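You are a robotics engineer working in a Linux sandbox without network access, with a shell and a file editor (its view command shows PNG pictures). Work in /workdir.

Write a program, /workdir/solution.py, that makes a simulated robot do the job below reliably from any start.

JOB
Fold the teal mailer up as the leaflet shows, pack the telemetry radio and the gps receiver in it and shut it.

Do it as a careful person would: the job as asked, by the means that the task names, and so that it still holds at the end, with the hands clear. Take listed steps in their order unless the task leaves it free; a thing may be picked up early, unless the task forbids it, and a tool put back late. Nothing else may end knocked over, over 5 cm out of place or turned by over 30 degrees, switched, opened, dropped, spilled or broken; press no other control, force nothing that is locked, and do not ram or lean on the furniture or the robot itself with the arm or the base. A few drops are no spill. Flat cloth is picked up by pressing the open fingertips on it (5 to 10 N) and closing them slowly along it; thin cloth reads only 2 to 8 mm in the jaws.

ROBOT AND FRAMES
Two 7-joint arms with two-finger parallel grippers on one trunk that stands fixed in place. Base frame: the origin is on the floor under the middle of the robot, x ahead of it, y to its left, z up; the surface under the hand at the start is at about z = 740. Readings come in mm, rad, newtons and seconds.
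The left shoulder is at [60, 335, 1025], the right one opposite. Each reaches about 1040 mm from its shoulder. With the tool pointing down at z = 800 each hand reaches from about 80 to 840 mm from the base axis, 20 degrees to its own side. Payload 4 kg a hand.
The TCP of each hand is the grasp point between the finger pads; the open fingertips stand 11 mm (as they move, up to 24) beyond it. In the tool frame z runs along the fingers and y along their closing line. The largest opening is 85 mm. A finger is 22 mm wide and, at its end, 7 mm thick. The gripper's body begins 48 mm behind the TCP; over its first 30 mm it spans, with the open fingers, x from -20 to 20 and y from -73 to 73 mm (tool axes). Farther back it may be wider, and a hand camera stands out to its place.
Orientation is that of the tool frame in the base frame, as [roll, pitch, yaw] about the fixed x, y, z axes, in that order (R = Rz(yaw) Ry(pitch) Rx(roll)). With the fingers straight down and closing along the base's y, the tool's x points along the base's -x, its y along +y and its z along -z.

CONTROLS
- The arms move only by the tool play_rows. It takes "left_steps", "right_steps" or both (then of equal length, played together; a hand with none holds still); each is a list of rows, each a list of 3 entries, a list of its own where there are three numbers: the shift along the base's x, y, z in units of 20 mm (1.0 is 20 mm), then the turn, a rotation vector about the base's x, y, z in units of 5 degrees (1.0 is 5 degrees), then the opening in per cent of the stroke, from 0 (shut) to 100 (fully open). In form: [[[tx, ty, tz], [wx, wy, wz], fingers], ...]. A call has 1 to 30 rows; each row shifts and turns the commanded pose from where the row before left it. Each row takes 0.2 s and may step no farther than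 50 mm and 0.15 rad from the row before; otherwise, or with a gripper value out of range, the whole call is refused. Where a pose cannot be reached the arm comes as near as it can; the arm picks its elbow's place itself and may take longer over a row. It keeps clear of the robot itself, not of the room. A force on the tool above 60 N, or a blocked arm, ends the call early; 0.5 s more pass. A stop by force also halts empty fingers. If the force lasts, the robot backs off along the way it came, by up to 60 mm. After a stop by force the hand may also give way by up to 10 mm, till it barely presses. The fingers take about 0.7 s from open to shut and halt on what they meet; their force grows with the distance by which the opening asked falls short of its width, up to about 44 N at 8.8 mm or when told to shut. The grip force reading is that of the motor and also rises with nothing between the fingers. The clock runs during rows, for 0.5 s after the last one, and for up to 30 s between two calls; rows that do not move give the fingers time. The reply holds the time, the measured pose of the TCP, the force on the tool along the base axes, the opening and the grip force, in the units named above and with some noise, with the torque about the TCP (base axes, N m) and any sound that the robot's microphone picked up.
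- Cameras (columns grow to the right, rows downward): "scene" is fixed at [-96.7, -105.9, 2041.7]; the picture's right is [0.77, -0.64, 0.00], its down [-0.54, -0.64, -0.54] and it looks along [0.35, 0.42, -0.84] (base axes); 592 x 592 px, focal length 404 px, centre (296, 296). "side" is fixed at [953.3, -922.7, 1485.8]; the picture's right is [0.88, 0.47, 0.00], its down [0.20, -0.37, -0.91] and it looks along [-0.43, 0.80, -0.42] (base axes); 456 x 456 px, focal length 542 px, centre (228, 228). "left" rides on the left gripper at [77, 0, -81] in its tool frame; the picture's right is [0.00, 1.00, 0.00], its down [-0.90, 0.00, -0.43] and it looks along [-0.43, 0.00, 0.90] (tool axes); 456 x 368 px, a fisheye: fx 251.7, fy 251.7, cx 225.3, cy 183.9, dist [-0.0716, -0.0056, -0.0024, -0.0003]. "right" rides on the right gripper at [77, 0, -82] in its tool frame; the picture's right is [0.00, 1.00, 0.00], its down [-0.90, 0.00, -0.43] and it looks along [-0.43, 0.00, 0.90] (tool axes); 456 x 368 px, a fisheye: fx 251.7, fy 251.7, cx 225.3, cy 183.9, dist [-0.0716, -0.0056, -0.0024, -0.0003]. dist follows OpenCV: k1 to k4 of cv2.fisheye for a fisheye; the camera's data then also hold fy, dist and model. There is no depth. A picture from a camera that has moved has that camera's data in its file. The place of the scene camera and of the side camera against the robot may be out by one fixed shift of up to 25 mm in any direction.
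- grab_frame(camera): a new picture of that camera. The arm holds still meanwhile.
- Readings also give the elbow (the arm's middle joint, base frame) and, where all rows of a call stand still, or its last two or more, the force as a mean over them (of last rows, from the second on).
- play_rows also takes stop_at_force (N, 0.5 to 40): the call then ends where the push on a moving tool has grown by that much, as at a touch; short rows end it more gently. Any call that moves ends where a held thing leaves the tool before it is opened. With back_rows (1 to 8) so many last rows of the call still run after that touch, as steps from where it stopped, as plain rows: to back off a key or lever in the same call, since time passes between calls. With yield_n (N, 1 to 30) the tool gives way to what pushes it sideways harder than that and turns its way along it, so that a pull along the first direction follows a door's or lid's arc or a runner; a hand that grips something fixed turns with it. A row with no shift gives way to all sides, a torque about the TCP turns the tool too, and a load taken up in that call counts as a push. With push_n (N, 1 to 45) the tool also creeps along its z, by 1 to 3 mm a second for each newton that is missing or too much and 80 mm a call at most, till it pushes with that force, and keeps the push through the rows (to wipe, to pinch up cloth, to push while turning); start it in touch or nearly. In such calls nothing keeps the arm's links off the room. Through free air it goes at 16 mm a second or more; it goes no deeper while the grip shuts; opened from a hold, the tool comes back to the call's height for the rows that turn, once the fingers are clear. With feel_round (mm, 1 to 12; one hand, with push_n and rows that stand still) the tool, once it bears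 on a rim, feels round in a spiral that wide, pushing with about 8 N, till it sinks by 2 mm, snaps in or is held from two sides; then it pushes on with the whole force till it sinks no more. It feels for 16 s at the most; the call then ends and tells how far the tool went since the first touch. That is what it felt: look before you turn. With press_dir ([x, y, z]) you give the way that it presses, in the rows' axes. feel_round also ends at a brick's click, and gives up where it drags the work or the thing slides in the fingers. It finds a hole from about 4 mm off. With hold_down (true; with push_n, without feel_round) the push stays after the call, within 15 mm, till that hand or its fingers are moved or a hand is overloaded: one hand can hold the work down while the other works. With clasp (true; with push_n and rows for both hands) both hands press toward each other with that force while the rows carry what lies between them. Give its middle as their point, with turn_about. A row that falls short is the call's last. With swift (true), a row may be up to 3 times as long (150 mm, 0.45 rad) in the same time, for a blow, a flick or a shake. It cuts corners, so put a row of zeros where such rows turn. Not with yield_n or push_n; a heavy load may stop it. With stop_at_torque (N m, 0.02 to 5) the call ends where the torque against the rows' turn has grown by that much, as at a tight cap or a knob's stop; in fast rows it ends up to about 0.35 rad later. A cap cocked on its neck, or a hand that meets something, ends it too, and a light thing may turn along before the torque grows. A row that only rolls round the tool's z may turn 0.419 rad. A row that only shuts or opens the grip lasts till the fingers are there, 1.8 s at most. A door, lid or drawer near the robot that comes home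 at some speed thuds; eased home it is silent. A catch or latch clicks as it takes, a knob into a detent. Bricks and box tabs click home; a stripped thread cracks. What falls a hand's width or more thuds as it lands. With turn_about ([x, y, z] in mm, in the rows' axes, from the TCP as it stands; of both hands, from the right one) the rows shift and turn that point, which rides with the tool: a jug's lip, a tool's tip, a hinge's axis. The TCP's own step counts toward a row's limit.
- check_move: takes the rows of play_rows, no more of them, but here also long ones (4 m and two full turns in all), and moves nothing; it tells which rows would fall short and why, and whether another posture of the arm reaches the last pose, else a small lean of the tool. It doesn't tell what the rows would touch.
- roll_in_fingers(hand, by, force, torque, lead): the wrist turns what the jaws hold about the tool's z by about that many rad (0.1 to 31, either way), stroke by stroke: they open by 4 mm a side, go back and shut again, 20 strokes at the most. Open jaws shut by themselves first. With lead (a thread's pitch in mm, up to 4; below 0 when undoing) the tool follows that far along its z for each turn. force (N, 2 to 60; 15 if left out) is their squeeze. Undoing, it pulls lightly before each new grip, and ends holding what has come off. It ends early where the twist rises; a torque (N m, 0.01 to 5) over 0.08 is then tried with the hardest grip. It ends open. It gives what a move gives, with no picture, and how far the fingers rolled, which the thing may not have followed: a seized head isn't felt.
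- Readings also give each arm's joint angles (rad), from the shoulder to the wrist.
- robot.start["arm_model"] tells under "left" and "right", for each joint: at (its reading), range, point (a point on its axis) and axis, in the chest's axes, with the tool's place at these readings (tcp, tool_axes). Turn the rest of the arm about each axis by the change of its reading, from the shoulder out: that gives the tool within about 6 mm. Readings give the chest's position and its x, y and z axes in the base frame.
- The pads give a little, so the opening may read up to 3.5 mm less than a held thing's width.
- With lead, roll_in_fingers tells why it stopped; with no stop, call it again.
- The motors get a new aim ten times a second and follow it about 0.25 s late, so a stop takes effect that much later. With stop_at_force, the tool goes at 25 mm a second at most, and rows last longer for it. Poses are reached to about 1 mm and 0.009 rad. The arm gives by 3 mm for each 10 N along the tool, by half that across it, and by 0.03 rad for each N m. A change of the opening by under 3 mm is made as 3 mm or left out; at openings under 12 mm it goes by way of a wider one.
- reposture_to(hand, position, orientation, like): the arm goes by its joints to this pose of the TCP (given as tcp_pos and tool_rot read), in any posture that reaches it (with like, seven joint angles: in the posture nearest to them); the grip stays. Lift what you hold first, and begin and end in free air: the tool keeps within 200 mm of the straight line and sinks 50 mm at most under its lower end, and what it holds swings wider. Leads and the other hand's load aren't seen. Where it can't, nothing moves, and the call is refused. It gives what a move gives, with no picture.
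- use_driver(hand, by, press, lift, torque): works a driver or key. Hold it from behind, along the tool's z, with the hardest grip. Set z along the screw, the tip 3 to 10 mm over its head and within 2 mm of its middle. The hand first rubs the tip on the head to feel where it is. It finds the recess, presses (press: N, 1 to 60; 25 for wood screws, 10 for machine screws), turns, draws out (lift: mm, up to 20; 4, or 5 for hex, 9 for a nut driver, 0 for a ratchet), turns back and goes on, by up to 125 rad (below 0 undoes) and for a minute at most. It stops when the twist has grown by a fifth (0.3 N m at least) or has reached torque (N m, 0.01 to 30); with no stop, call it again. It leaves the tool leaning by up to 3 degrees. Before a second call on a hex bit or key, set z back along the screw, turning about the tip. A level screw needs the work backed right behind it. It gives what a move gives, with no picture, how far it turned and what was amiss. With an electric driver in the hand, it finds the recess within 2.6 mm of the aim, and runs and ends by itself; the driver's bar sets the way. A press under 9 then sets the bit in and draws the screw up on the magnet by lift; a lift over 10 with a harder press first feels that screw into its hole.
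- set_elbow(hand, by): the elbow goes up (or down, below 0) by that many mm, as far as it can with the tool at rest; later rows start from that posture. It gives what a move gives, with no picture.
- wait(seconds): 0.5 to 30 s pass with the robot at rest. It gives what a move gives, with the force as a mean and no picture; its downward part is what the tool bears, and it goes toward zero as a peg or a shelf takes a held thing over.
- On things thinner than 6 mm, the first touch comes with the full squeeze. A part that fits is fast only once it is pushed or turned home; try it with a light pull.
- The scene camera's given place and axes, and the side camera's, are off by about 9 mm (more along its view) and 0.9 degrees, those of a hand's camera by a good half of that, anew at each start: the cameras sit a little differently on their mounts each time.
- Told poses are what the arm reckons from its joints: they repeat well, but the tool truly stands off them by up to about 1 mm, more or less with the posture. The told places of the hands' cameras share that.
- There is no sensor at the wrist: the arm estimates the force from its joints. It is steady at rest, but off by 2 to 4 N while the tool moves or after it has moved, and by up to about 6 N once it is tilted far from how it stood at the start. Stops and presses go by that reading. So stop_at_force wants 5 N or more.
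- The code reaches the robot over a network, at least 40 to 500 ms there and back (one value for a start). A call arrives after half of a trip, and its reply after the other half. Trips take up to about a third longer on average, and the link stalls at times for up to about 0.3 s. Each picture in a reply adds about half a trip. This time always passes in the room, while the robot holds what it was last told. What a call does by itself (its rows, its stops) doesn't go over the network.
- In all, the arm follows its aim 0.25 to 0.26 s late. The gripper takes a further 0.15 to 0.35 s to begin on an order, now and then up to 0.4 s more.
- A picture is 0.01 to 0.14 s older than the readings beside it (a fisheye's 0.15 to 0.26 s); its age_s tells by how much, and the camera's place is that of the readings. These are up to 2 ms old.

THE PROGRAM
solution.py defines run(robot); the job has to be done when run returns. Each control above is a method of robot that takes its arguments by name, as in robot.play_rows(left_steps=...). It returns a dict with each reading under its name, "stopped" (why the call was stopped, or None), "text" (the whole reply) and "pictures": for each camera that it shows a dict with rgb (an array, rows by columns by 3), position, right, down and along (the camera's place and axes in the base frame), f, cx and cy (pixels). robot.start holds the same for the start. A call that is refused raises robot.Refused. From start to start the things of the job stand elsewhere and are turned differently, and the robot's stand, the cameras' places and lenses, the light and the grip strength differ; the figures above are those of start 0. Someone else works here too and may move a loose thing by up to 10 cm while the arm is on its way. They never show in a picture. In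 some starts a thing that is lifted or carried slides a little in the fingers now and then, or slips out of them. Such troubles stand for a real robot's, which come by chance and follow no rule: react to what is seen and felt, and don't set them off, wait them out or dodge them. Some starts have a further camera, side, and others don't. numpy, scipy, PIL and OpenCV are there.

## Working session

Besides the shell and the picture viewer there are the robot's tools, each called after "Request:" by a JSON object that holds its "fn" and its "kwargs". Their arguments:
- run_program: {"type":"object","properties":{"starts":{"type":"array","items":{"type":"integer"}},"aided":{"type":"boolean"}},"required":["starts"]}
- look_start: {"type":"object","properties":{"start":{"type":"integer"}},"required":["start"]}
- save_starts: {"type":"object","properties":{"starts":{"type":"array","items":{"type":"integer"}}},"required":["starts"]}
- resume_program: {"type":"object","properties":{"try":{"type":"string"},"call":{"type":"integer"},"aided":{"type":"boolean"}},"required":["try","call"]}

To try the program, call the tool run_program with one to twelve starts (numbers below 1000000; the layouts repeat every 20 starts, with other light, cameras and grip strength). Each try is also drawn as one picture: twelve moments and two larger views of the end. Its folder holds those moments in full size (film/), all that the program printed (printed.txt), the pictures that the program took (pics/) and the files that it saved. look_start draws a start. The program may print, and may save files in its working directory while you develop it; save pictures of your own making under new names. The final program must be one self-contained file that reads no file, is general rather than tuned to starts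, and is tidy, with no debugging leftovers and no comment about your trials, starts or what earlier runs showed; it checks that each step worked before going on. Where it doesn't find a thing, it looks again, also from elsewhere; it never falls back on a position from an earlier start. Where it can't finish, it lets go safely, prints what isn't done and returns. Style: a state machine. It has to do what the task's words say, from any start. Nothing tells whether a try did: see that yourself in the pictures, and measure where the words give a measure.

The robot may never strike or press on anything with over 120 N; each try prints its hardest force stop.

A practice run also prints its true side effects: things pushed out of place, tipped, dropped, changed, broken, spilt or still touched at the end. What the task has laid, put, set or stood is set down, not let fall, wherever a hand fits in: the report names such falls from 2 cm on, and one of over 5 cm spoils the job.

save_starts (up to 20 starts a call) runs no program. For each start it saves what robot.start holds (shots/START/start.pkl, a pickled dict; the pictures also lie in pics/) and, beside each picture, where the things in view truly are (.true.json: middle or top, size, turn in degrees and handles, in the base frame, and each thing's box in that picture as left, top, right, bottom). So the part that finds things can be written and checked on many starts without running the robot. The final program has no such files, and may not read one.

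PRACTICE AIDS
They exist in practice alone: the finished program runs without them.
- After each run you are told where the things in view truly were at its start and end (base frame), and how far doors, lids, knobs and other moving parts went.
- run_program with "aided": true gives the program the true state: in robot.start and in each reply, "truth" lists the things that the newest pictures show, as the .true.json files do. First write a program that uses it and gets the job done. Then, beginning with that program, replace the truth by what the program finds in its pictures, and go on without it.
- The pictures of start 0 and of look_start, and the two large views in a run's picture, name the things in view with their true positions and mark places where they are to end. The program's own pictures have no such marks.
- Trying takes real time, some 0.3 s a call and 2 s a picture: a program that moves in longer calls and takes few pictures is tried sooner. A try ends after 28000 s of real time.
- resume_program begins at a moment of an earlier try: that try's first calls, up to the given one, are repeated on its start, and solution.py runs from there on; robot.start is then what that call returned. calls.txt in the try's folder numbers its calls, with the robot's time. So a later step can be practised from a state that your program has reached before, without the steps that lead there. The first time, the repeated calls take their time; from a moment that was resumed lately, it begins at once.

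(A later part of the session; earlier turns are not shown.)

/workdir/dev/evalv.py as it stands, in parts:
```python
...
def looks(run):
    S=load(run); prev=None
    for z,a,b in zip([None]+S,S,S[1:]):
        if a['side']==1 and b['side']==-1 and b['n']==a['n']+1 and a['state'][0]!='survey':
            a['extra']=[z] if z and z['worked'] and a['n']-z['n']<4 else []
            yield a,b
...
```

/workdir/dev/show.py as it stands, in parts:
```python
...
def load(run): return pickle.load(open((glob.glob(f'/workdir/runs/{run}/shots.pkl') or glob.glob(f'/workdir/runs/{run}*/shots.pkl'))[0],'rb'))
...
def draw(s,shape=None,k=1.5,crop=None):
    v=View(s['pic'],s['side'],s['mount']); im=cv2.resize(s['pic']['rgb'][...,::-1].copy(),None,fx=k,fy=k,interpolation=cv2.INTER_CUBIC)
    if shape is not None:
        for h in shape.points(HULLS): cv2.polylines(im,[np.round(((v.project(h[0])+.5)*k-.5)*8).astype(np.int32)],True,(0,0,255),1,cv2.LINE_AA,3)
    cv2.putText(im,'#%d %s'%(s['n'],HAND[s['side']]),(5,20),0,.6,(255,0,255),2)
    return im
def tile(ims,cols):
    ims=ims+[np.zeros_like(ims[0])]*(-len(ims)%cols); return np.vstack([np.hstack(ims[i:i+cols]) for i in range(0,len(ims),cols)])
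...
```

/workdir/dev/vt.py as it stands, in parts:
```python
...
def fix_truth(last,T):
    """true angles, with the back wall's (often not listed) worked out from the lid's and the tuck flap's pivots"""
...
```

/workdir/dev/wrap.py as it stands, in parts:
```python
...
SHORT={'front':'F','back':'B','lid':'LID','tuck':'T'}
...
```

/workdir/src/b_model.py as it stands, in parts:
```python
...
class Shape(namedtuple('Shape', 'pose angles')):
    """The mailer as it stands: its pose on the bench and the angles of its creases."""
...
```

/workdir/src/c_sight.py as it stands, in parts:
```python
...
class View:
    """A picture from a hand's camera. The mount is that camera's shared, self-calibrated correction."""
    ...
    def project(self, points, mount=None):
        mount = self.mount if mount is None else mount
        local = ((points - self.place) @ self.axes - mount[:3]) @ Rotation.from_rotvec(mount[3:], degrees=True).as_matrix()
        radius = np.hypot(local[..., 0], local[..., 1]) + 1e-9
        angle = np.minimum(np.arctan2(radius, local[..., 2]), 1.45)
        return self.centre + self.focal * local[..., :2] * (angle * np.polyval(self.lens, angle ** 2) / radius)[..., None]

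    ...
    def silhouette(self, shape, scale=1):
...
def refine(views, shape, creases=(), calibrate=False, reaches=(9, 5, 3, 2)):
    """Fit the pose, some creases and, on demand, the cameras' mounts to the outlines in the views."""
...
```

View /workdir/v/a.png

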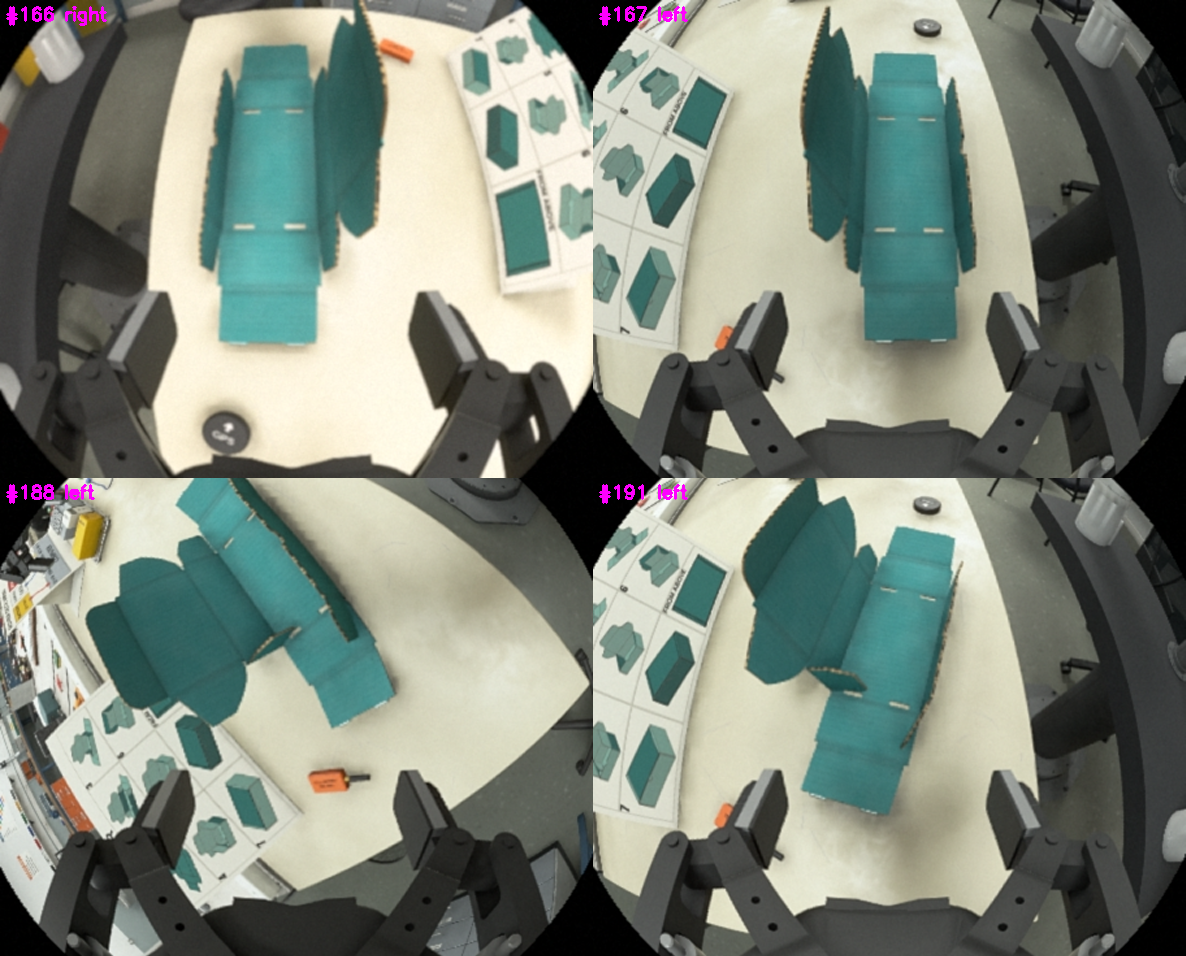

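```bash
cd /workdir; tail -22 runs/051_start117/log.txt | cut -c1-190; cat dev/evalv.py; python3 - <<'X'
import sys; sys.path.insert(0,'dev')
from show import *
S=load('051_start117'); print([(s['n'],s['state'][0]) for s in S if s['n']>400])
X
```

```text
  look pose(-3.1,508.0,-4.8) err(0.1,0.0,-0.1)  cpu0.3
  packed tel(-33,517,-55) in(-31,7,-51) err(-1,0,4) z11 t0 gps(265,625,0) err(1,3,0) z8 t0
#358 829s pack gps receiver 
  picked cam-120 lean19 w50.8 tel(-33,517,-55) in(-31,7,-51) err(-1,0,4) z11 t0 gps(265,623,0) err(0,2,0) z8 t0
  look pose(-3.5,508.2,-4.4) err(-0.4,0.2,0.2)  cpu0.3
  packed tel(-33,517,-55) in(-30,7,-51) err(-1,0,4) z11 t0 gps(24,519,0) in(27,13,4) err(0,-1,0) z11 t0
#371 856s fold first wing 
  look pose(-3.2,508.1,-4.5) err(0.1,-0.3,0.3) LW=99/101 cpu0.6
#390 901s fold wing and tuck 
  look pose(-4.3,507.7,-4.8) err(0.8,-0.7,-0.0) T=54/55 RW=102/103 cpu0.7
#422 975s shut lid 
  look pose(-4.3,507.7,-4.8) err(2.0,1.4,-2.6) LID=1/88? T=54/91? cpu1.0
  TROUBLE Trouble('the mailer is not seen where and as it should be')
  look pose(-4.3,507.7,-4.8) err(2.0,1.4,-2.6) LID=1/88? T=54/91? cpu1.0
  TROUBLE Trouble('the mailer is not seen where and as it should be')
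  survey pose(-6.0,506.4,-2.6) err(0.3,0.1,-0.3)  tel(-33,517,-55) in(-27,10,-53) err(3,4,2) z11 t0 gps(24,519,0) in(29,14,3) err(2,1,0) z11 t0 lid 1 (20,370,0) wall (0,495,0)
#456 1048s shut lid 
  look pose(-6.4,505.2,-2.2) err(0.1,-1.6,0.0) LID=88/89? T=90/90? cpu0.4
#474 1092s press lid 
  look pose(-6.4,505.4,-2.2) err(-0.1,-1.6,-0.2) LID=90/91? cpu0.3
#481 1112s END 
final 1112s B=91 F=89 LBE=89 LFE=89 LI=92 LID=91 LO=89 LT=87 LW=101 RBE=89 RFE=89 RI=88 RO=89 RT=91 RW=103 T=88
"""evalv.py runs...: re-measure all looks. P=1 perturbs the pose; U=1 starts from the unworked angles (as check does)"""
import sys; sys.path.insert(0,'/workdir/dev')
from show import *
def looks(run):
    S=load(run); prev=None
    for z,a,b in zip([None]+S,S,S[1:]):
        if a['side']==1 and b['side']==-1 and b['n']==a['n']+1 and a['state'][0]!='survey':
            a['extra']=[z] if z and z['worked'] and a['n']-z['n']<4 else []
            yield a,b
def one(args):
    run,a,b=args
    p,A,fresh=fix_truth({**a['truth'],**b['truth']},b['T'])
    if p is None: return ''
    V=[View(s['pic'],s['side'],s['mount']) for s in(a,b,*a['extra'])]
    w=dict(a['worked']); sh=a['shape']
    base={k:(A[k] if k in A and abs(A[k]-sh.angle(k))>14 and k not in w else sh.angle(k)) for k in set(sh.angles)}
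    pose=sh.pose if np.abs(sh.pose-p).max()<60 else p
    if PERT: pose=p+np.random.RandomState(a['n']).uniform(-1,1,3)*(1,1,.4)*PERT
    sh=Shape(pose,base).bent({} if UN else w); doubt=list(w)
    if sh.angle('back')>10: doubt+=[k for k in('back','lid') if k not in doubt]
    t=time.time()
    try: m=measure(V,sh,doubt)
    except Trouble: return f'{run} #{a["n"]} {describe(a["state"])} FAIL'
    e=(*(m.pose-p)[:2],wrap(m.pose[2]-p[2])); bad=[k for k in doubt if k in A and abs(m.angle(k)-A[k])>TH]
    if bad or max(map(abs,e))>PE or ALL: return f'{run} #{a["n"]} {describe(a["state"])} err{f1(e)} '+' '.join('%s=%d/%d%s'%(SHORT[k],m.angle(k),A.get(k,-99),'' if k in fresh else '?') for k in (doubt if ALL else bad))+' %.1fs'%(time.time()-t)
    return ''
TH=float(os.environ.get('TH',6)); PE=float(os.environ.get('PE',2.2)); ALL=os.environ.get('ALL'); PERT=float(os.environ.get('P',0)); UN=os.environ.get('U')
if __name__=='__main__':
    from multiprocessing import Pool
    cv2.setNumThreads(1)
    jobs=[(os.path.basename(os.path.dirname(f)),a,b) for r in sys.argv[1:] for f in sorted(glob.glob(f'/workdir/runs/{r}*/shots.pkl')) for a,b in looks(os.path.basename(os.path.dirname(f)))]
    with Pool(2) as P: out=P.map(one,jobs)
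    print('\n'.join(filter(None,out))); print(len(jobs),'looks')
[(419, 'fold_wing_and_tuck'), (421, 'fold_wing_and_tuck'), (422, 'fold_wing_and_tuck'), (439, 'shut_lid'), (440, 'shut_lid'), (442, 'check'), (443, 'check'), (449, 'survey'), (450, 'survey'), (452, 'survey'), (453, 'survey'), (455, 'survey'), (456, 'survey'), (473, 'shut_lid'), (474, 'shut_lid'), (480, 'press_lid'), (481, 'press_lid')]
```

```bash
cd /workdir; T=1 python3 dev/show.py 051_start117 439 440 473 474; cat > dev/t1.py <<'X'
import sys; sys.path.insert(0,'/workdir/dev')
from evalv import *
import c_sight
def stats(args):
    run,a,b=args
    p,A,fresh=fix_truth({**a['truth'],**b['truth']},b['T'])
    if p is None: return None
    V=[View(s['pic'],s['side'],s['mount']) for s in(a,b,*a['extra'])]
    sh=Shape(p,{**a['shape'].angles,**a['worked'],**{k:A[k] for k in fresh}})
    f=refine(V,sh,list(a['worked']),reaches=(5,3,2))
    return a['state'][0],f.edges,f.share,run,a['n']
if __name__=='__main__':
    from multiprocessing import Pool
    cv2.setNumThreads(1)
    jobs=[(os.path.basename(os.path.dirname(f)),a,b) for r in sys.argv[1:] for f in sorted(glob.glob(f'/workdir/runs/{r}*/shots.pkl')) for a,b in looks(os.path.basename(os.path.dirname(f)))]
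    with Pool(2) as P: out=list(filter(None,P.map(stats,jobs)))
    for st in sorted({o[0] for o in out}):
        L=[o for o in out if o[0]==st]; print(st,len(L),'edges',sorted(o[1] for o in L)[:5],'share',[round(v,2) for v in sorted(o[2] for o in L)[:5]],min(L,key=lambda o:o[2])[3:])
X
python3 dev/t1.py 044 051
```

```text
bend_front 24 edges [619, 634, 667, 677, 677] share [0.91, 0.92, 0.94, 0.94, 0.94] ('044_start12', 105)
bend_inner 36 edges [462, 481, 487, 497, 498] share [0.87, 0.9, 0.91, 0.91, 0.92] ('051_start116', 166)
bend_tuck 18 edges [636, 652, 663, 671, 686] share [0.97, 0.98, 0.98, 0.98, 0.99] ('051_start111', 76)
check 3 edges [336, 342, 393] share [0.79, 0.94, 0.95] ('051_start117', 442)
fold_ears 35 edges [618, 633, 661, 667, 674] share [0.88, 0.93, 0.93, 0.94, 0.94] ('051_start117', 258)
fold_first_wing 16 edges [444, 452, 456, 483, 489] share [0.95, 0.96, 0.96, 0.96, 0.96] ('044_start12', 315)
fold_wing_and_tuck 16 edges [488, 506, 531, 531, 540] share [0.96, 0.97, 0.97, 0.97, 0.97] ('051_start115', 368)
pack 32 edges [279, 289, 296, 302, 303] share [0.91, 0.91, 0.92, 0.92, 0.93] ('044_start6', 352)
park 25 edges [354, 608, 641, 668, 675] share [0.93, 0.95, 0.96, 0.96, 0.96] ('051_start118', 291)
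press_lid 14 edges [287, 287, 293, 294, 294] share [0.91, 0.92, 0.94, 0.95, 0.97] ('051_start115', 393)
raise_front 18 edges [518, 520, 537, 542, 542] share [0.89, 0.9, 0.92, 0.92, 0.92] ('051_start117', 197)
raise_lid 18 edges [285, 313, 332, 334, 344] share [0.9, 0.92, 0.92, 0.93, 0.93] ('051_start102', 95)
right_walls 18 edges [472, 476, 493, 499, 529] share [0.9, 0.91, 0.93, 0.94, 0.95] ('051_start118', 203)
roll_wall 39 edges [274, 282, 291, 304, 307] share [0.77, 0.85, 0.89, 0.9, 0.91] ('051_start118', 278)
shut_lid 22 edges [149, 220, 279, 281, 289] share [0.7, 0.78, 0.85, 0.89, 0.91] ('051_start117', 439)
slide 106 edges [304, 304, 308, 312, 313] share [0.85, 0.91, 0.91, 0.92, 0.92] ('051_start116', 199)
```

View /workdir/v/a.png

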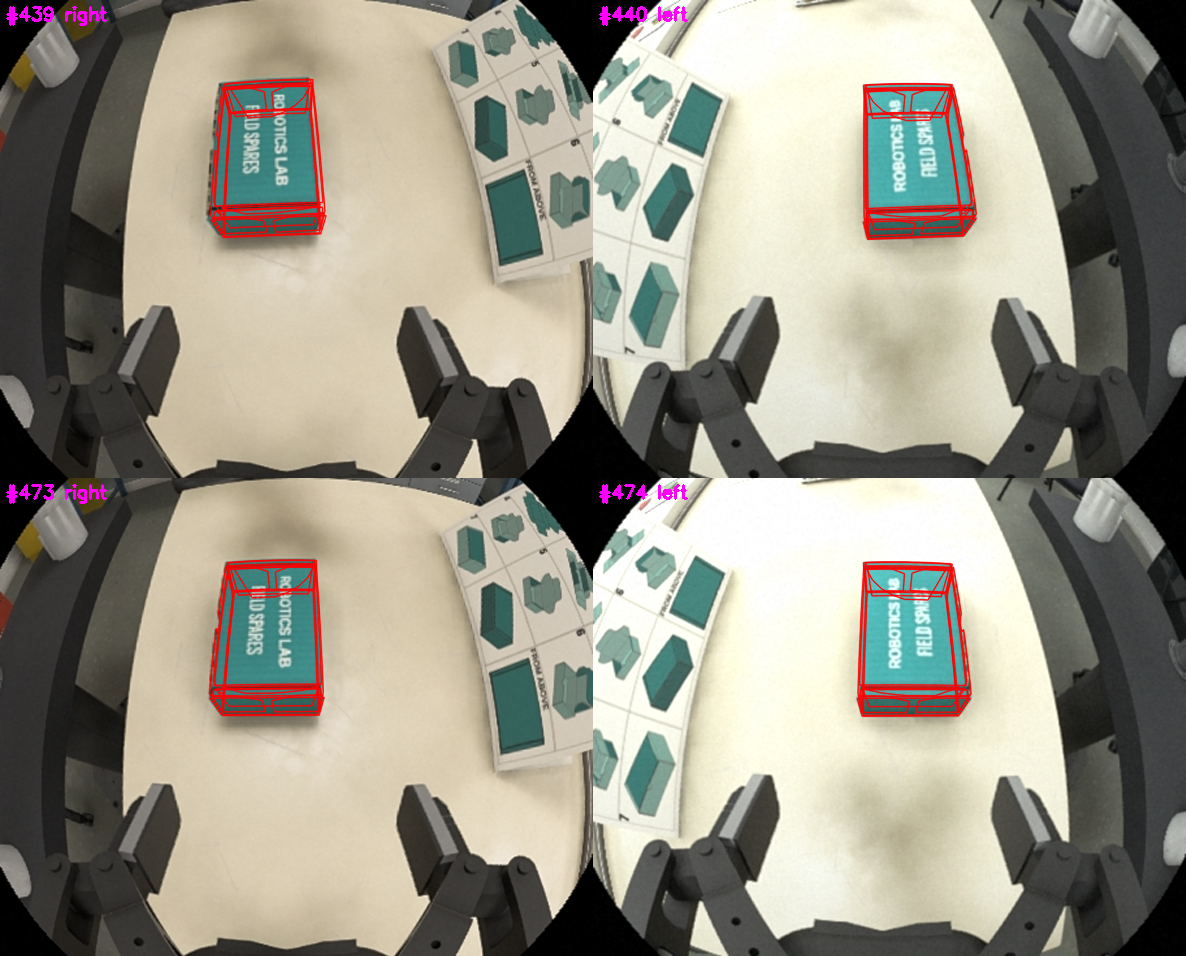

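```bash
cd /workdir; python3 - <<'X'
import sys; sys.path.insert(0,'dev')
from show import *
S=load('051_start117'); ims=[]
for n in (439,440,442,443):
    s=[s for s in S if s['n']==n][0]; p,A,fresh=fix_truth(s['truth'],s['T']); print(n,p,{SHORT[k]:round(A[k]) for k in fresh},s['pic'].get('age_s'),s['mount'].round(2))
    im=draw(s,None,4); v=View(s['pic'],s['side'],s['mount']); c=(v.project(vec(*p[:2],30))*4).astype(int)
    m=v.silhouette(Shape(p,A),4); cs,_=cv2.findContours(m,cv2.RETR_EXTERNAL,cv2.CHAIN_APPROX_NONE); cv2.drawContours(im,cs,-1,(0,0,255),1)
    ims.append(im[c[1]-280:c[1]+280,c[0]-250:c[0]+250])
cv2.imwrite('v/a.png',tile(ims,2))
X
```

```text
439 [ -6.3 506.3  -2.2] {'RI': 88, 'LT': 87, 'LBE': 90, 'LI': 92, 'RT': 91, 'LO': 90, 'RBE': 90, 'RO': 90, 'RW': 103, 'RFE': 90, 'LW': 101, 'LFE': 90} 0.224 [ 0.3 -0.8  1.7 -0.1  0.3 -0.3]
440 [ -6.3 506.3  -2.2] {'RI': 88, 'LT': 87, 'LBE': 90, 'LI': 92, 'RT': 91, 'LO': 90, 'RBE': 90, 'RO': 90, 'RW': 103, 'RFE': 90, 'LW': 101, 'LFE': 90} 0.214 [ 1.2  2.4 -2.8  0.3 -0.3 -0.4]
442 [ -6.3 506.3  -2.2] {'RI': 88, 'LT': 87, 'LBE': 90, 'LI': 92, 'RT': 91, 'LO': 90, 'RBE': 90, 'RO': 90, 'RW': 103, 'RFE': 90, 'LW': 101, 'LFE': 90} 0.218 [ 0.3 -0.8  1.7 -0.1  0.3 -0.3]
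443 [ -6.3 506.3  -2.2] {'RI': 88, 'LT': 87, 'LBE': 90, 'LI': 92, 'RT': 91, 'LO': 90, 'RBE': 90, 'RO': 90, 'RW': 103, 'RFE': 90, 'LW': 101, 'LFE': 90} 0.217 [ 1.2  2.4 -2.8  0.3 -0.3 -0.4]
```

View /workdir/v/a.png

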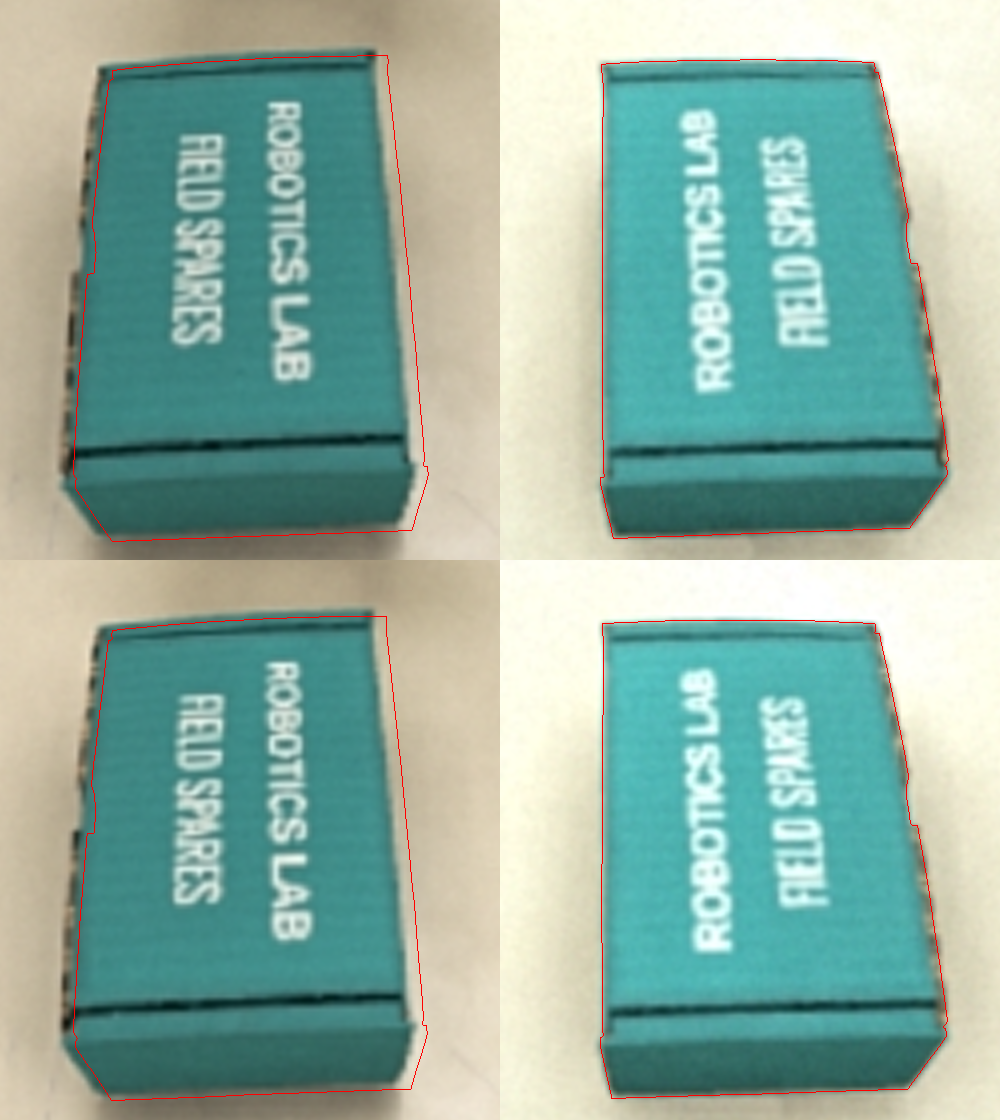

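```bash
cd /workdir; cat > dev/t2.py <<'X'
import sys; sys.path.insert(0,'/workdir/dev')
from evalv import *
def stats(args):
    run,a,b=args
    p,A,fresh=fix_truth({**a['truth'],**b['truth']},b['T'])
    if p is None: return None
    sh=Shape(p,{**a['shape'].angles,**a['worked'],**{k:A[k] for k in fresh}})
    out=[]
    for s in (a,b):
        f=refine([View(s['pic'],s['side'],s['mount'])],sh,[],reaches=(6,5,3,2)); out.append(f.shape.pose-p)
    return run,a['n'],a['state'][0],out
if __name__=='__main__':
    from multiprocessing import Pool
    cv2.setNumThreads(1)
    jobs=[(os.path.basename(os.path.dirname(f)),a,b) for r in sys.argv[1:] for f in sorted(glob.glob(f'/workdir/runs/{r}*/shots.pkl')) for a,b in looks(os.path.basename(os.path.dirname(f)))]
    with Pool(2) as P: out=list(filter(None,P.map(stats,jobs)))
    for run in sorted({o[0] for o in out}):
        L=[o for o in out if o[0]==run]
        print(run,' '.join('%d'%round(o[3][0][1]-o[3][1][1]) for o in L),'| x',' '.join('%d'%round(o[3][0][0]-o[3][1][0]) for o in L))
X
python3 dev/t2.py 044 051
```

```text
044_start10 -1 -1 -1 -1 -1 -1 -1 -1 -1 -1 -1 0 0 0 0 0 0 0 0 0 0 0 1 -1 0 | x 0 0 0 0 0 0 0 0 0 0 -1 -1 -1 0 -1 -1 -2 0 -1 -2 0 -1 -1 -1 -1
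044_start11 0 0 0 0 0 1 1 0 0 0 0 1 1 0 0 0 0 0 0 0 0 0 1 0 1 | x 1 1 1 1 2 1 1 1 1 0 0 1 0 0 0 0 0 1 0 0 0 -1 0 0 -1
044_start12 0 0 1 0 0 -1 0 1 1 0 0 0 0 0 1 0 0 1 1 0 0 | x 1 1 2 1 1 1 1 0 0 0 0 -1 0 0 0 0 0 -1 0 0 -1
044_start13 0 0 0 0 0 0 1 1 1 1 0 0 0 0 1 1 1 1 1 1 1 1 1 1 1 1 1 1 1 1 1 1 1 1 1 1 1 1 1 1 0 1 1 | x 1 1 0 0 1 0 0 1 0 0 0 0 0 0 0 0 0 0 0 0 0 1 1 -3 1 0 0 0 0 0 0 0 0 -1 0 1 1 0 0 0 0 0 0
044_start2 -1 -2 -2 -2 -1 -1 -1 -1 0 -1 -1 -1 -1 0 0 0 0 | x 0 0 0 1 0 0 0 0 -1 -1 -1 -1 -1 0 0 -2 -1
044_start3 0 0 -1 0 0 0 0 0 0 0 -1 0 -1 0 0 0 0 0 0 0 0 -1 -1 -1 | x 1 1 1 1 1 1 1 1 1 1 0 1 0 1 0 0 0 0 1 0 1 0 1 0
044_start4 -1 -1 -1 -1 -1 -1 0 -1 0 -1 0 0 0 -1 -1 0 0 0 0 0 0 0 0 0 -2 | x -1 -1 -1 -1 -2 -2 -2 -1 -1 -1 -1 -1 -1 -2 -2 -2 -2 -1 -1 -2 -2 -2 -1 -2 -2
044_start5 -1 -1 0 -2 -1 0 0 -1 0 0 -1 0 0 0 -1 0 0 0 0 0 0 1 1 -1 0 | x 0 0 0 0 0 0 0 0 -1 0 -1 0 0 0 -1 -1 -1 0 -1 -1 -1 -1 0 -1 -1
044_start6 -1 -1 -1 -1 -1 -1 -1 -1 0 0 -1 -1 0 0 -1 -1 0 -1 0 0 0 -1 0 0 0 0 0 0 | x 1 0 0 1 1 0 0 1 1 1 1 0 0 -1 0 0 0 0 -1 0 0 -1 -1 0 0 -1 -1 -1
044_start9 0 0 1 0 0 0 0 0 0 0 0 0 0 1 1 0 0 0 0 0 0 | x 0 0 -1 -1 0 -1 -1 -1 -1 -2 -1 -2 -2 -1 -1 -1 -1 -1 -1 -1 -2
051_start102 1 -1 0 0 0 0 1 0 0 0 0 0 0 1 0 1 1 1 1 1 0 0 | x 1 1 2 0 1 1 0 1 0 0 1 1 0 0 0 0 1 0 1 1 0 0
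051_start111 0 0 0 0 0 1 0 0 1 1 0 1 1 0 1 0 0 0 1 1 1 1 | x 1 1 1 1 1 1 0 0 0 0 0 0 -1 0 -1 -1 -1 -1 -1 -1 0 -1
051_start114 0 0 0 0 0 0 0 0 0 0 0 0 0 1 0 0 1 0 0 0 1 0 | x 0 0 0 0 0 0 0 -1 -1 -1 -1 -1 -2 -1 0 -2 -1 0 -1 0 -1 -1
051_start115 -1 0 0 0 0 0 0 0 0 0 0 0 0 0 1 1 0 1 0 1 0 -2 -1 | x -1 -1 0 -1 -1 -1 -1 -1 -1 -1 -1 -1 -2 -3 -2 -1 -1 -1 -1 -1 0 0 0
051_start116 -1 -1 -1 -1 -1 0 -1 -1 0 0 -1 0 -1 -1 0 -1 -1 0 0 0 | x 0 0 0 1 1 0 -1 0 -1 -1 -1 0 0 -1 0 0 -1 0 0 -1
051_start117 -1 -1 -1 -1 -1 -1 -1 -1 -1 -2 -1 -1 -1 -1 -1 -1 -1 -1 -1 -1 -1 -1 -1 -1 -1 -1 -5 -5 -1 0 | x -1 -1 -1 -1 -2 -1 -1 -1 -1 0 -1 0 -1 0 0 -1 0 0 -2 -1 -1 -1 -1 -1 -1 0 -4 -4 -3 -3
051_start118 -1 -3 -1 0 0 0 0 0 0 1 0 0 0 1 0 2 0 1 1 1 1 0 1 | x 0 0 0 1 0 1 0 1 0 -1 0 -1 -2 -1 0 -1 0 0 -1 0 0 -1 0
051_start119 1 0 1 0 0 0 0 0 1 0 0 1 1 1 1 1 1 1 1 1 1 1 0 0 | x 0 0 0 0 0 1 -1 0 0 0 -1 -1 -1 -1 -1 -1 -1 -1 -2 -1 -1 -1 -1 -2
```

```bash
cd /workdir; cat src/d_bench.py; for s in 114 115 119; do grep -A3 -E '^#.*park|survey' runs/051_start$s/log.txt | grep -E '^#|parked|picked|survey' | cut -c1-150; done
```

```text
from c_sight import *
# ---------------------------------------------------------------- the bench and the loose things

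CELL = 5.0
GRID = np.stack(np.meshgrid(np.arange(-650, 651, CELL), np.arange(100, 1001, CELL)), axis=-1)


def lifted(points, z):
    return np.concatenate([points, np.full(points.shape[:-1] + (1,), float(z))], axis=-1)


def on_grid(field, points):
    cells = (np.asarray(points, float)[..., :2] - GRID[0, 0]) / CELL
    values = ndimage.map_coordinates(field.astype(np.float32), cells.reshape(-1, 2).T[::-1], order=1)
    return values.reshape(cells.shape[:-1])


def footprint(shape):
    mask = np.zeros(GRID.shape[:2], np.uint8)
    for hull in shape.points(HULLS):
        cv2.fillPoly(mask, [np.round((hull[0, :, :2] - GRID[0, 0]) / CELL).astype(np.int32)], 1)
    return mask > 0


def distance_to(mask, cell=CELL):
    return ndimage.distance_transform_edt(~mask) * cell


def parts_of(mask, least):
    labels, count = ndimage.label(mask)
    return [labels == k for k in np.flatnonzero(np.bincount(labels.ravel()) >= least) if k > 0]


def convex(mask):
    hull = cv2.convexHull(np.argwhere(mask)[:, ::-1].astype(np.int32))
    return cv2.fillConvexPoly(np.zeros(mask.shape, np.uint8), hull, 1) > 0


def vote(views, feature, points, shown=lambda view: np.ones(view.teal.shape)):
    """The share of the views that show a feature at each point."""
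    yes = seen = 0
    for view in views:
        pixels = view.project(points)
        visible = view.read(shown(view), pixels)
        yes, seen = yes + visible * view.read(feature(view), pixels), seen + visible
    return yes / np.maximum(seen, min(len(views), 2.5))


def unhidden(view):
    return ~ndimage.binary_dilation(view.rgb.max(axis=2) < 0.3 * view.level, iterations=5)


def plain(view):
    return view.bare & (ndimage.gaussian_gradient_magnitude(np.log(view.rgb.min(axis=2) + 20), 1.0) < 0.018)


def blackish(view):
    """Dark grey pixels, less those of the fingers, which rise from the picture's lower edge."""
    dark = np.clip((0.85 - view.rgb.max(axis=2) / view.level) / 0.3, 0, 1) * view.neutral
    lower = dark[int(0.56 * len(dark)):]
    labels = ndimage.label(lower > 0.3)[0]
    lower[np.isin(labels, labels[-1]) & (labels > 0)] = 0
    return dark


class Bench:
    """For each spot, how far it lies within the table's edges, and how far from what must not be touched."""

    def __init__(self, views, shape):
        self.blank, ground = distance_to(footprint(shape)), lifted(GRID, 0)
        self.plain = vote(views, plain, ground, unhidden) > 0.55
        self.printed = (vote(views, lambda view: view.teal, ground, unhidden) > 0.4) & (self.blank > 20)
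        table = convex(self.stretch(self.plain))
        self.inland = distance_to(~table) - distance_to(table)
        self.mark_clutter([])

    def stretch(self, mask):
        """The wide parts of a mask that adjoin the blank."""
        cores = [part for part in parts_of(distance_to(~mask) > 22, 60) if self.blank[part].min() < 45]
        if not cores:
            raise Trouble('no bare table is seen round the mailer')
        return distance_to(np.logical_or.reduce(cores)) <= 27

    def mark_clutter(self, items):
        free = self.plain | (self.blank <= 12) | (self.inland <= 12)
        for item in items:
            free |= item.distance(GRID) < 20
        clutter = parts_of((self.inland > 12) & ~self.stretch(free) | self.printed, 60)
        self.clear = distance_to(np.logical_or.reduce(clutter)) if clutter else np.full(free.shape, 999.0)


Kind = namedtuple('Kind', 'name width back front')
RADIO = Kind('telemetry radio', 32.0, 29.5, 65.5)
GPS = Kind('gps receiver', 52.0, 26.0, 26.0)
ITEM_HEIGHT = 15.0


class Item(namedtuple('Item', 'kind pose')):
    """A thing to pack. Its pose is the middle of its body and the heading of its antenna, if it has one."""

    def distance(self, points):
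        local = placed(points, inverse(self.pose))
        radius = self.kind.width / 2
        along = local[..., 0] - np.clip(local[..., 0], radius - self.kind.back, self.kind.front - radius)
        return np.hypot(along, local[..., 1]) - radius


def spot_receiver(views, grid, cell, allowed):
    """The receiver is a dark disc with something else round it."""
    steps = cell * np.arange(-round(36 / cell), round(36 / cell) + 1)
    radius = np.hypot(*np.meshgrid(steps, steps))
    disc, ring = (radius < 26) * (radius + 10), (radius > 27) * (radius < 35.0)
    images, scores = [], []
    for view in views:
        pixels = view.project(grid)
        images.append(view.read(blackish(view), pixels))
        scores.append(cv2.filter2D(images[-1], -1, disc / disc.sum())
                      - cv2.filter2D(np.where(view.sees(pixels), images[-1], 1), -1, ring / ring.sum()))
    score = np.sort(scores, axis=0)[-2:].mean(axis=0) * allowed
    if score.max() < 0.42:
        return None
    peak = np.unravel_index(score.argmax(), score.shape)
    best = np.argsort([image[peak] for image in scores])[-2:]
    span = np.linalg.norm(grid - grid[peak], axis=-1)
    blob = (np.mean([images[k] for k in best], axis=0) > 0.5) & (span < 42) | (span < 18)
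    blob = distance_to(distance_to(~ndimage.binary_fill_holes(blob), cell) > 12, cell) < 12
    return vec(*grid[blob][:, :2].mean(axis=0), 0)


def spot_radio(views, grid, cell, allowed):
    """The radio is an orange oblong with a black antenna at one end."""
    mask = ndimage.binary_closing((vote(views, lambda view: view.orange, grid) > 0.5) & allowed, iterations=2)
    candidates = []
    for part in parts_of(ndimage.binary_fill_holes(mask), 1000 / cell ** 2):
        points = grid[part][:, :2]
        spread, axes = np.linalg.eigh(np.cov(points.T))
        wrong = np.abs(np.log(np.sqrt(12 * spread) / (RADIO.width + 2, 2 * RADIO.back + 2))).sum()
        candidates.append((wrong, *points.mean(axis=0), heading(axes[:, 1])))
    if not candidates or min(candidates)[0] > 0.6:
        return None
    pose = vec(*min(candidates)[1:])
    ends = placed([[(way * k, 0, grid[0, 0, 2]) for k in range(36, 62, 2)] for way in (1, -1)], pose)
    ahead, behind = vote(views, blackish, ends).sum(axis=1)
    return vec(*pose[:2], wrap(pose[2] + 180 * (behind > ahead)))


def spot(views, kind, centre, reach, bench, rest=0.0):
    """Find an item within some reach of a point, lying at some height over the table."""
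    cell = max(1.0, reach / 200)
    steps = np.arange(-reach, reach, cell)
    grid = lifted(np.stack(np.meshgrid(centre[0] + steps, centre[1] + steps), axis=-1), rest + ITEM_HEIGHT / 2)
    pose = (spot_radio if kind == RADIO else spot_receiver)(views, grid, cell, on_grid(bench.inland, grid) > 0)
    return None if pose is None else Item(kind, pose)


# ---------------------------------------------------------------- where to work

SHOULDER, WRIST_BEHIND_TIP = vec(335, 60, 285), 333.0
BLANK = Shape(vec(0, 0, 0), {})
BLANK_MIDDLE, BLANK_RADIUS = vec(0, 50), 233.0


def strain(way, side):
    """By how much a pose has the wrist too far from the shoulder or too near to it."""
    span = np.linalg.norm(way.tip - way.axes[:, 2] * WRIST_BEHIND_TIP - SHOULDER * (side, 1, 1))
    return max(span - 708, 290 - span, 0)


def shortfall(field, points, margin):
    return float(np.maximum(margin - on_grid(field, points), 0).max())


def outline(shape):
    return np.concatenate([hull[0, ::2, :2] for hull in shape.points(HULLS)])


def poses_between(start, end):
    """The blank's poses on its way, turning about its middle."""
    a, b, angle = placed(BLANK_MIDDLE, start), placed(BLANK_MIDDLE, end), wrap(end[2] - start[2])
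    count = int(max(np.linalg.norm(b - a) / 10, abs(angle) / 3)) + 2
    return [about(a + k * (b - a), start[2] + k * angle) for k in np.linspace(0, 1, count)]


def about(middle, angle):
    return vec(*(middle - placed(BLANK_MIDDLE, (0, 0, angle))), wrap(angle))


def lid_station(bench):
    """Where the blank lies, and which hand works, while the lid is raised from beyond its far edge."""
    rim = np.concatenate([outline(BLANK), [(x, 305) for x in range(-80, 81, 40)]])

    def cost(choice):
        side, pose = choice
        ways = {side: Way((-45, 290, 0), stance()), -side: Way((141, -23, 0), stance(45, 0, 180))}
        faults = (shortfall(bench.clear, placed(rim, pose), 12)
                  + shortfall(bench.inland, placed([(-side * 141, -45), (side * 88, -30)], pose), 10)
                  + sum(strain(way.on(hand).placed(pose), hand) for hand, way in ways.items()))
        return 5 * faults + 0.15 * abs(pose[0]) + 0.2 * abs(pose[1] - 400) + 2 * abs(pose[2])

    return min(((side, vec(x, y, -side * angle)) for side in HAND for x in range(-180, 181, 20)
                for y in range(320, 481, 10) for angle in (-6, 0, 6, 12, 18)), key=cost)


def wall_station(bench):
    """Where the mailer stands while its walls are folded, with table under the fingertips round it."""
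    def cost(pose):
        faults = (shortfall(bench.clear, placed([(x, y) for x in (-250, 0, 250) for y in (0, 150)], pose), 25)
                  + shortfall(bench.inland, placed([(-240, 0), (240, 0), (-50, -128), (50, -128)], pose), 8))
        return 5 * faults + 0.15 * abs(pose[0]) + 0.5 * abs(pose[1] - 495) + 2 * abs(pose[2])

    return min((vec(x, y, angle) for x in range(-120, 121, 10) for y in range(465, 536, 10)
                for angle in range(-12, 13, 4)), key=cost)


def route(bench, shape, goal):
    """Poses to slide the mailer through: straight there, or by way of a spot with room to turn."""
    def room(start, end):
        return min(on_grid(bench.clear, outline(Shape(pose, shape.angles))).min() for pose in poses_between(start, end))

    if abs(wrap(goal[2] - shape.pose[2])) < 15 or room(shape.pose, goal) >= min(20, room(shape.pose, shape.pose)):
        return [goal]
    middle = (placed(BLANK_MIDDLE, shape.pose) + placed(BLANK_MIDDLE, goal)) / 2
    faults = np.maximum(BLANK_RADIUS + 25 - bench.clear, 0) + np.maximum(150 - bench.inland, 0)
    hub = GRID.reshape(-1, 2)[np.argmin(5 * faults + np.linalg.norm(GRID - middle, axis=-1))]
    return [about(hub, shape.pose[2]), about(hub, goal[2]), goal]


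def elbow_room(shape, legs, stations):
    """For each spot, the room left by the mailer's way and by the fingers round it at its stations."""
    poses = [pose for start, end in zip([shape.pose] + legs, legs) for pose in poses_between(start, end)]
    swept = np.logical_or.reduce([footprint(Shape(pose, shape.angles)) for pose in poses + [shape.pose]])
    worked = np.logical_or.reduce([footprint(Shape(pose, shape.angles)) for pose in stations])
    return np.minimum(distance_to(swept) - 20, distance_to(worked) - 45)
  survey pose(25.2,570.7,-41.8) err(0.2,0.5,-0.1)  tel(-218,517,30) err(1,1,-2) z8 t0 gps(354,625,0) err(0,0,0) z8 t0 lid 1 (140,430,0) wall (0,505,0)
#27 32s park telemetry radio 
  picked cam32 lean0 w31.9 tel(-219,514,32) err(-2,0,0) z8 t0 gps(354,625,0) err(0,0,0) z8 t0
  parked tel(-260,640,-17) err(-3,2,0) z8 t0 gps(354,625,0) err(0,0,0) z8 t0
#186 382s park telemetry radio 
  picked cam-17 lean0 w31.9 tel(-259,639,-18) err(-1,0,0) z8 t0 gps(354,625,0) err(0,0,0) z8 t0
  parked tel(-260,655,-17) err(-2,1,0) z8 t0 gps(354,625,0) err(0,0,0) z8 t0
  survey pose(68.3,502.3,21.0) err(-0.2,0.5,-0.1)  tel(-184,566,74) err(-1,2,2) z8 t0 gps(352,529,0) err(1,2,0) z8 t0 lid 1 (40,380,0) wall (0,495,0)
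#27 41s park telemetry radio 
  picked cam71 lean0 w32.0 tel(-182,562,72) err(-1,-1,0) z8 t0 gps(352,529,0) err(1,2,0) z8 t0
  parked tel(-215,670,-81) err(0,1,1) z8 t0 gps(352,529,0) err(1,2,0) z8 t0
#184 423s park telemetry radio 
  picked cam-81 lean0 w32.0 tel(-216,672,-82) err(0,4,-1) z8 t0 gps(352,529,0) err(1,2,0) z8 t0
  parked tel(-200,685,-82) err(-1,3,0) z8 t0 gps(352,529,0) err(1,2,0) z8 t0
  survey pose(-10.8,378.6,-7.3) err(-0.3,-0.3,0.0)  tel(-262,431,-32) err(0,0,4) z8 t0 gps(337,548,0) err(0,0,0) z8 t0 lid 1 (20,370,0) wall (0,495,0)
#27 42s park telemetry radio 
  picked cam-34 lean0 w32.0 tel(-262,430,-35) err(0,0,0) z8 t0 gps(337,548,0) err(0,0,0) z8 t0
  parked tel(-260,625,-18) err(0,1,0) z8 t0 gps(337,548,0) err(0,0,0) z8 t0
#121 280s park telemetry radio 
  picked cam-17 lean0 w32.0 tel(-261,624,-17) err(-1,0,0) z8 t0 gps(337,548,0) err(0,0,0) z8 t0
  parked tel(-260,625,-18) err(-1,0,-1) z8 t0 gps(337,548,0) err(0,0,0) z8 t0
#134 302s park telemetry radio 
  picked cam-16 lean0 w32.0 tel(-260,624,-17) err(0,0,-1) z8 t0 gps(337,548,0) err(0,0,0) z8 t0
  parked tel(-260,625,-18) err(-1,0,-1) z8 t0 gps(337,548,0) err(0,0,0) z8 t0
```

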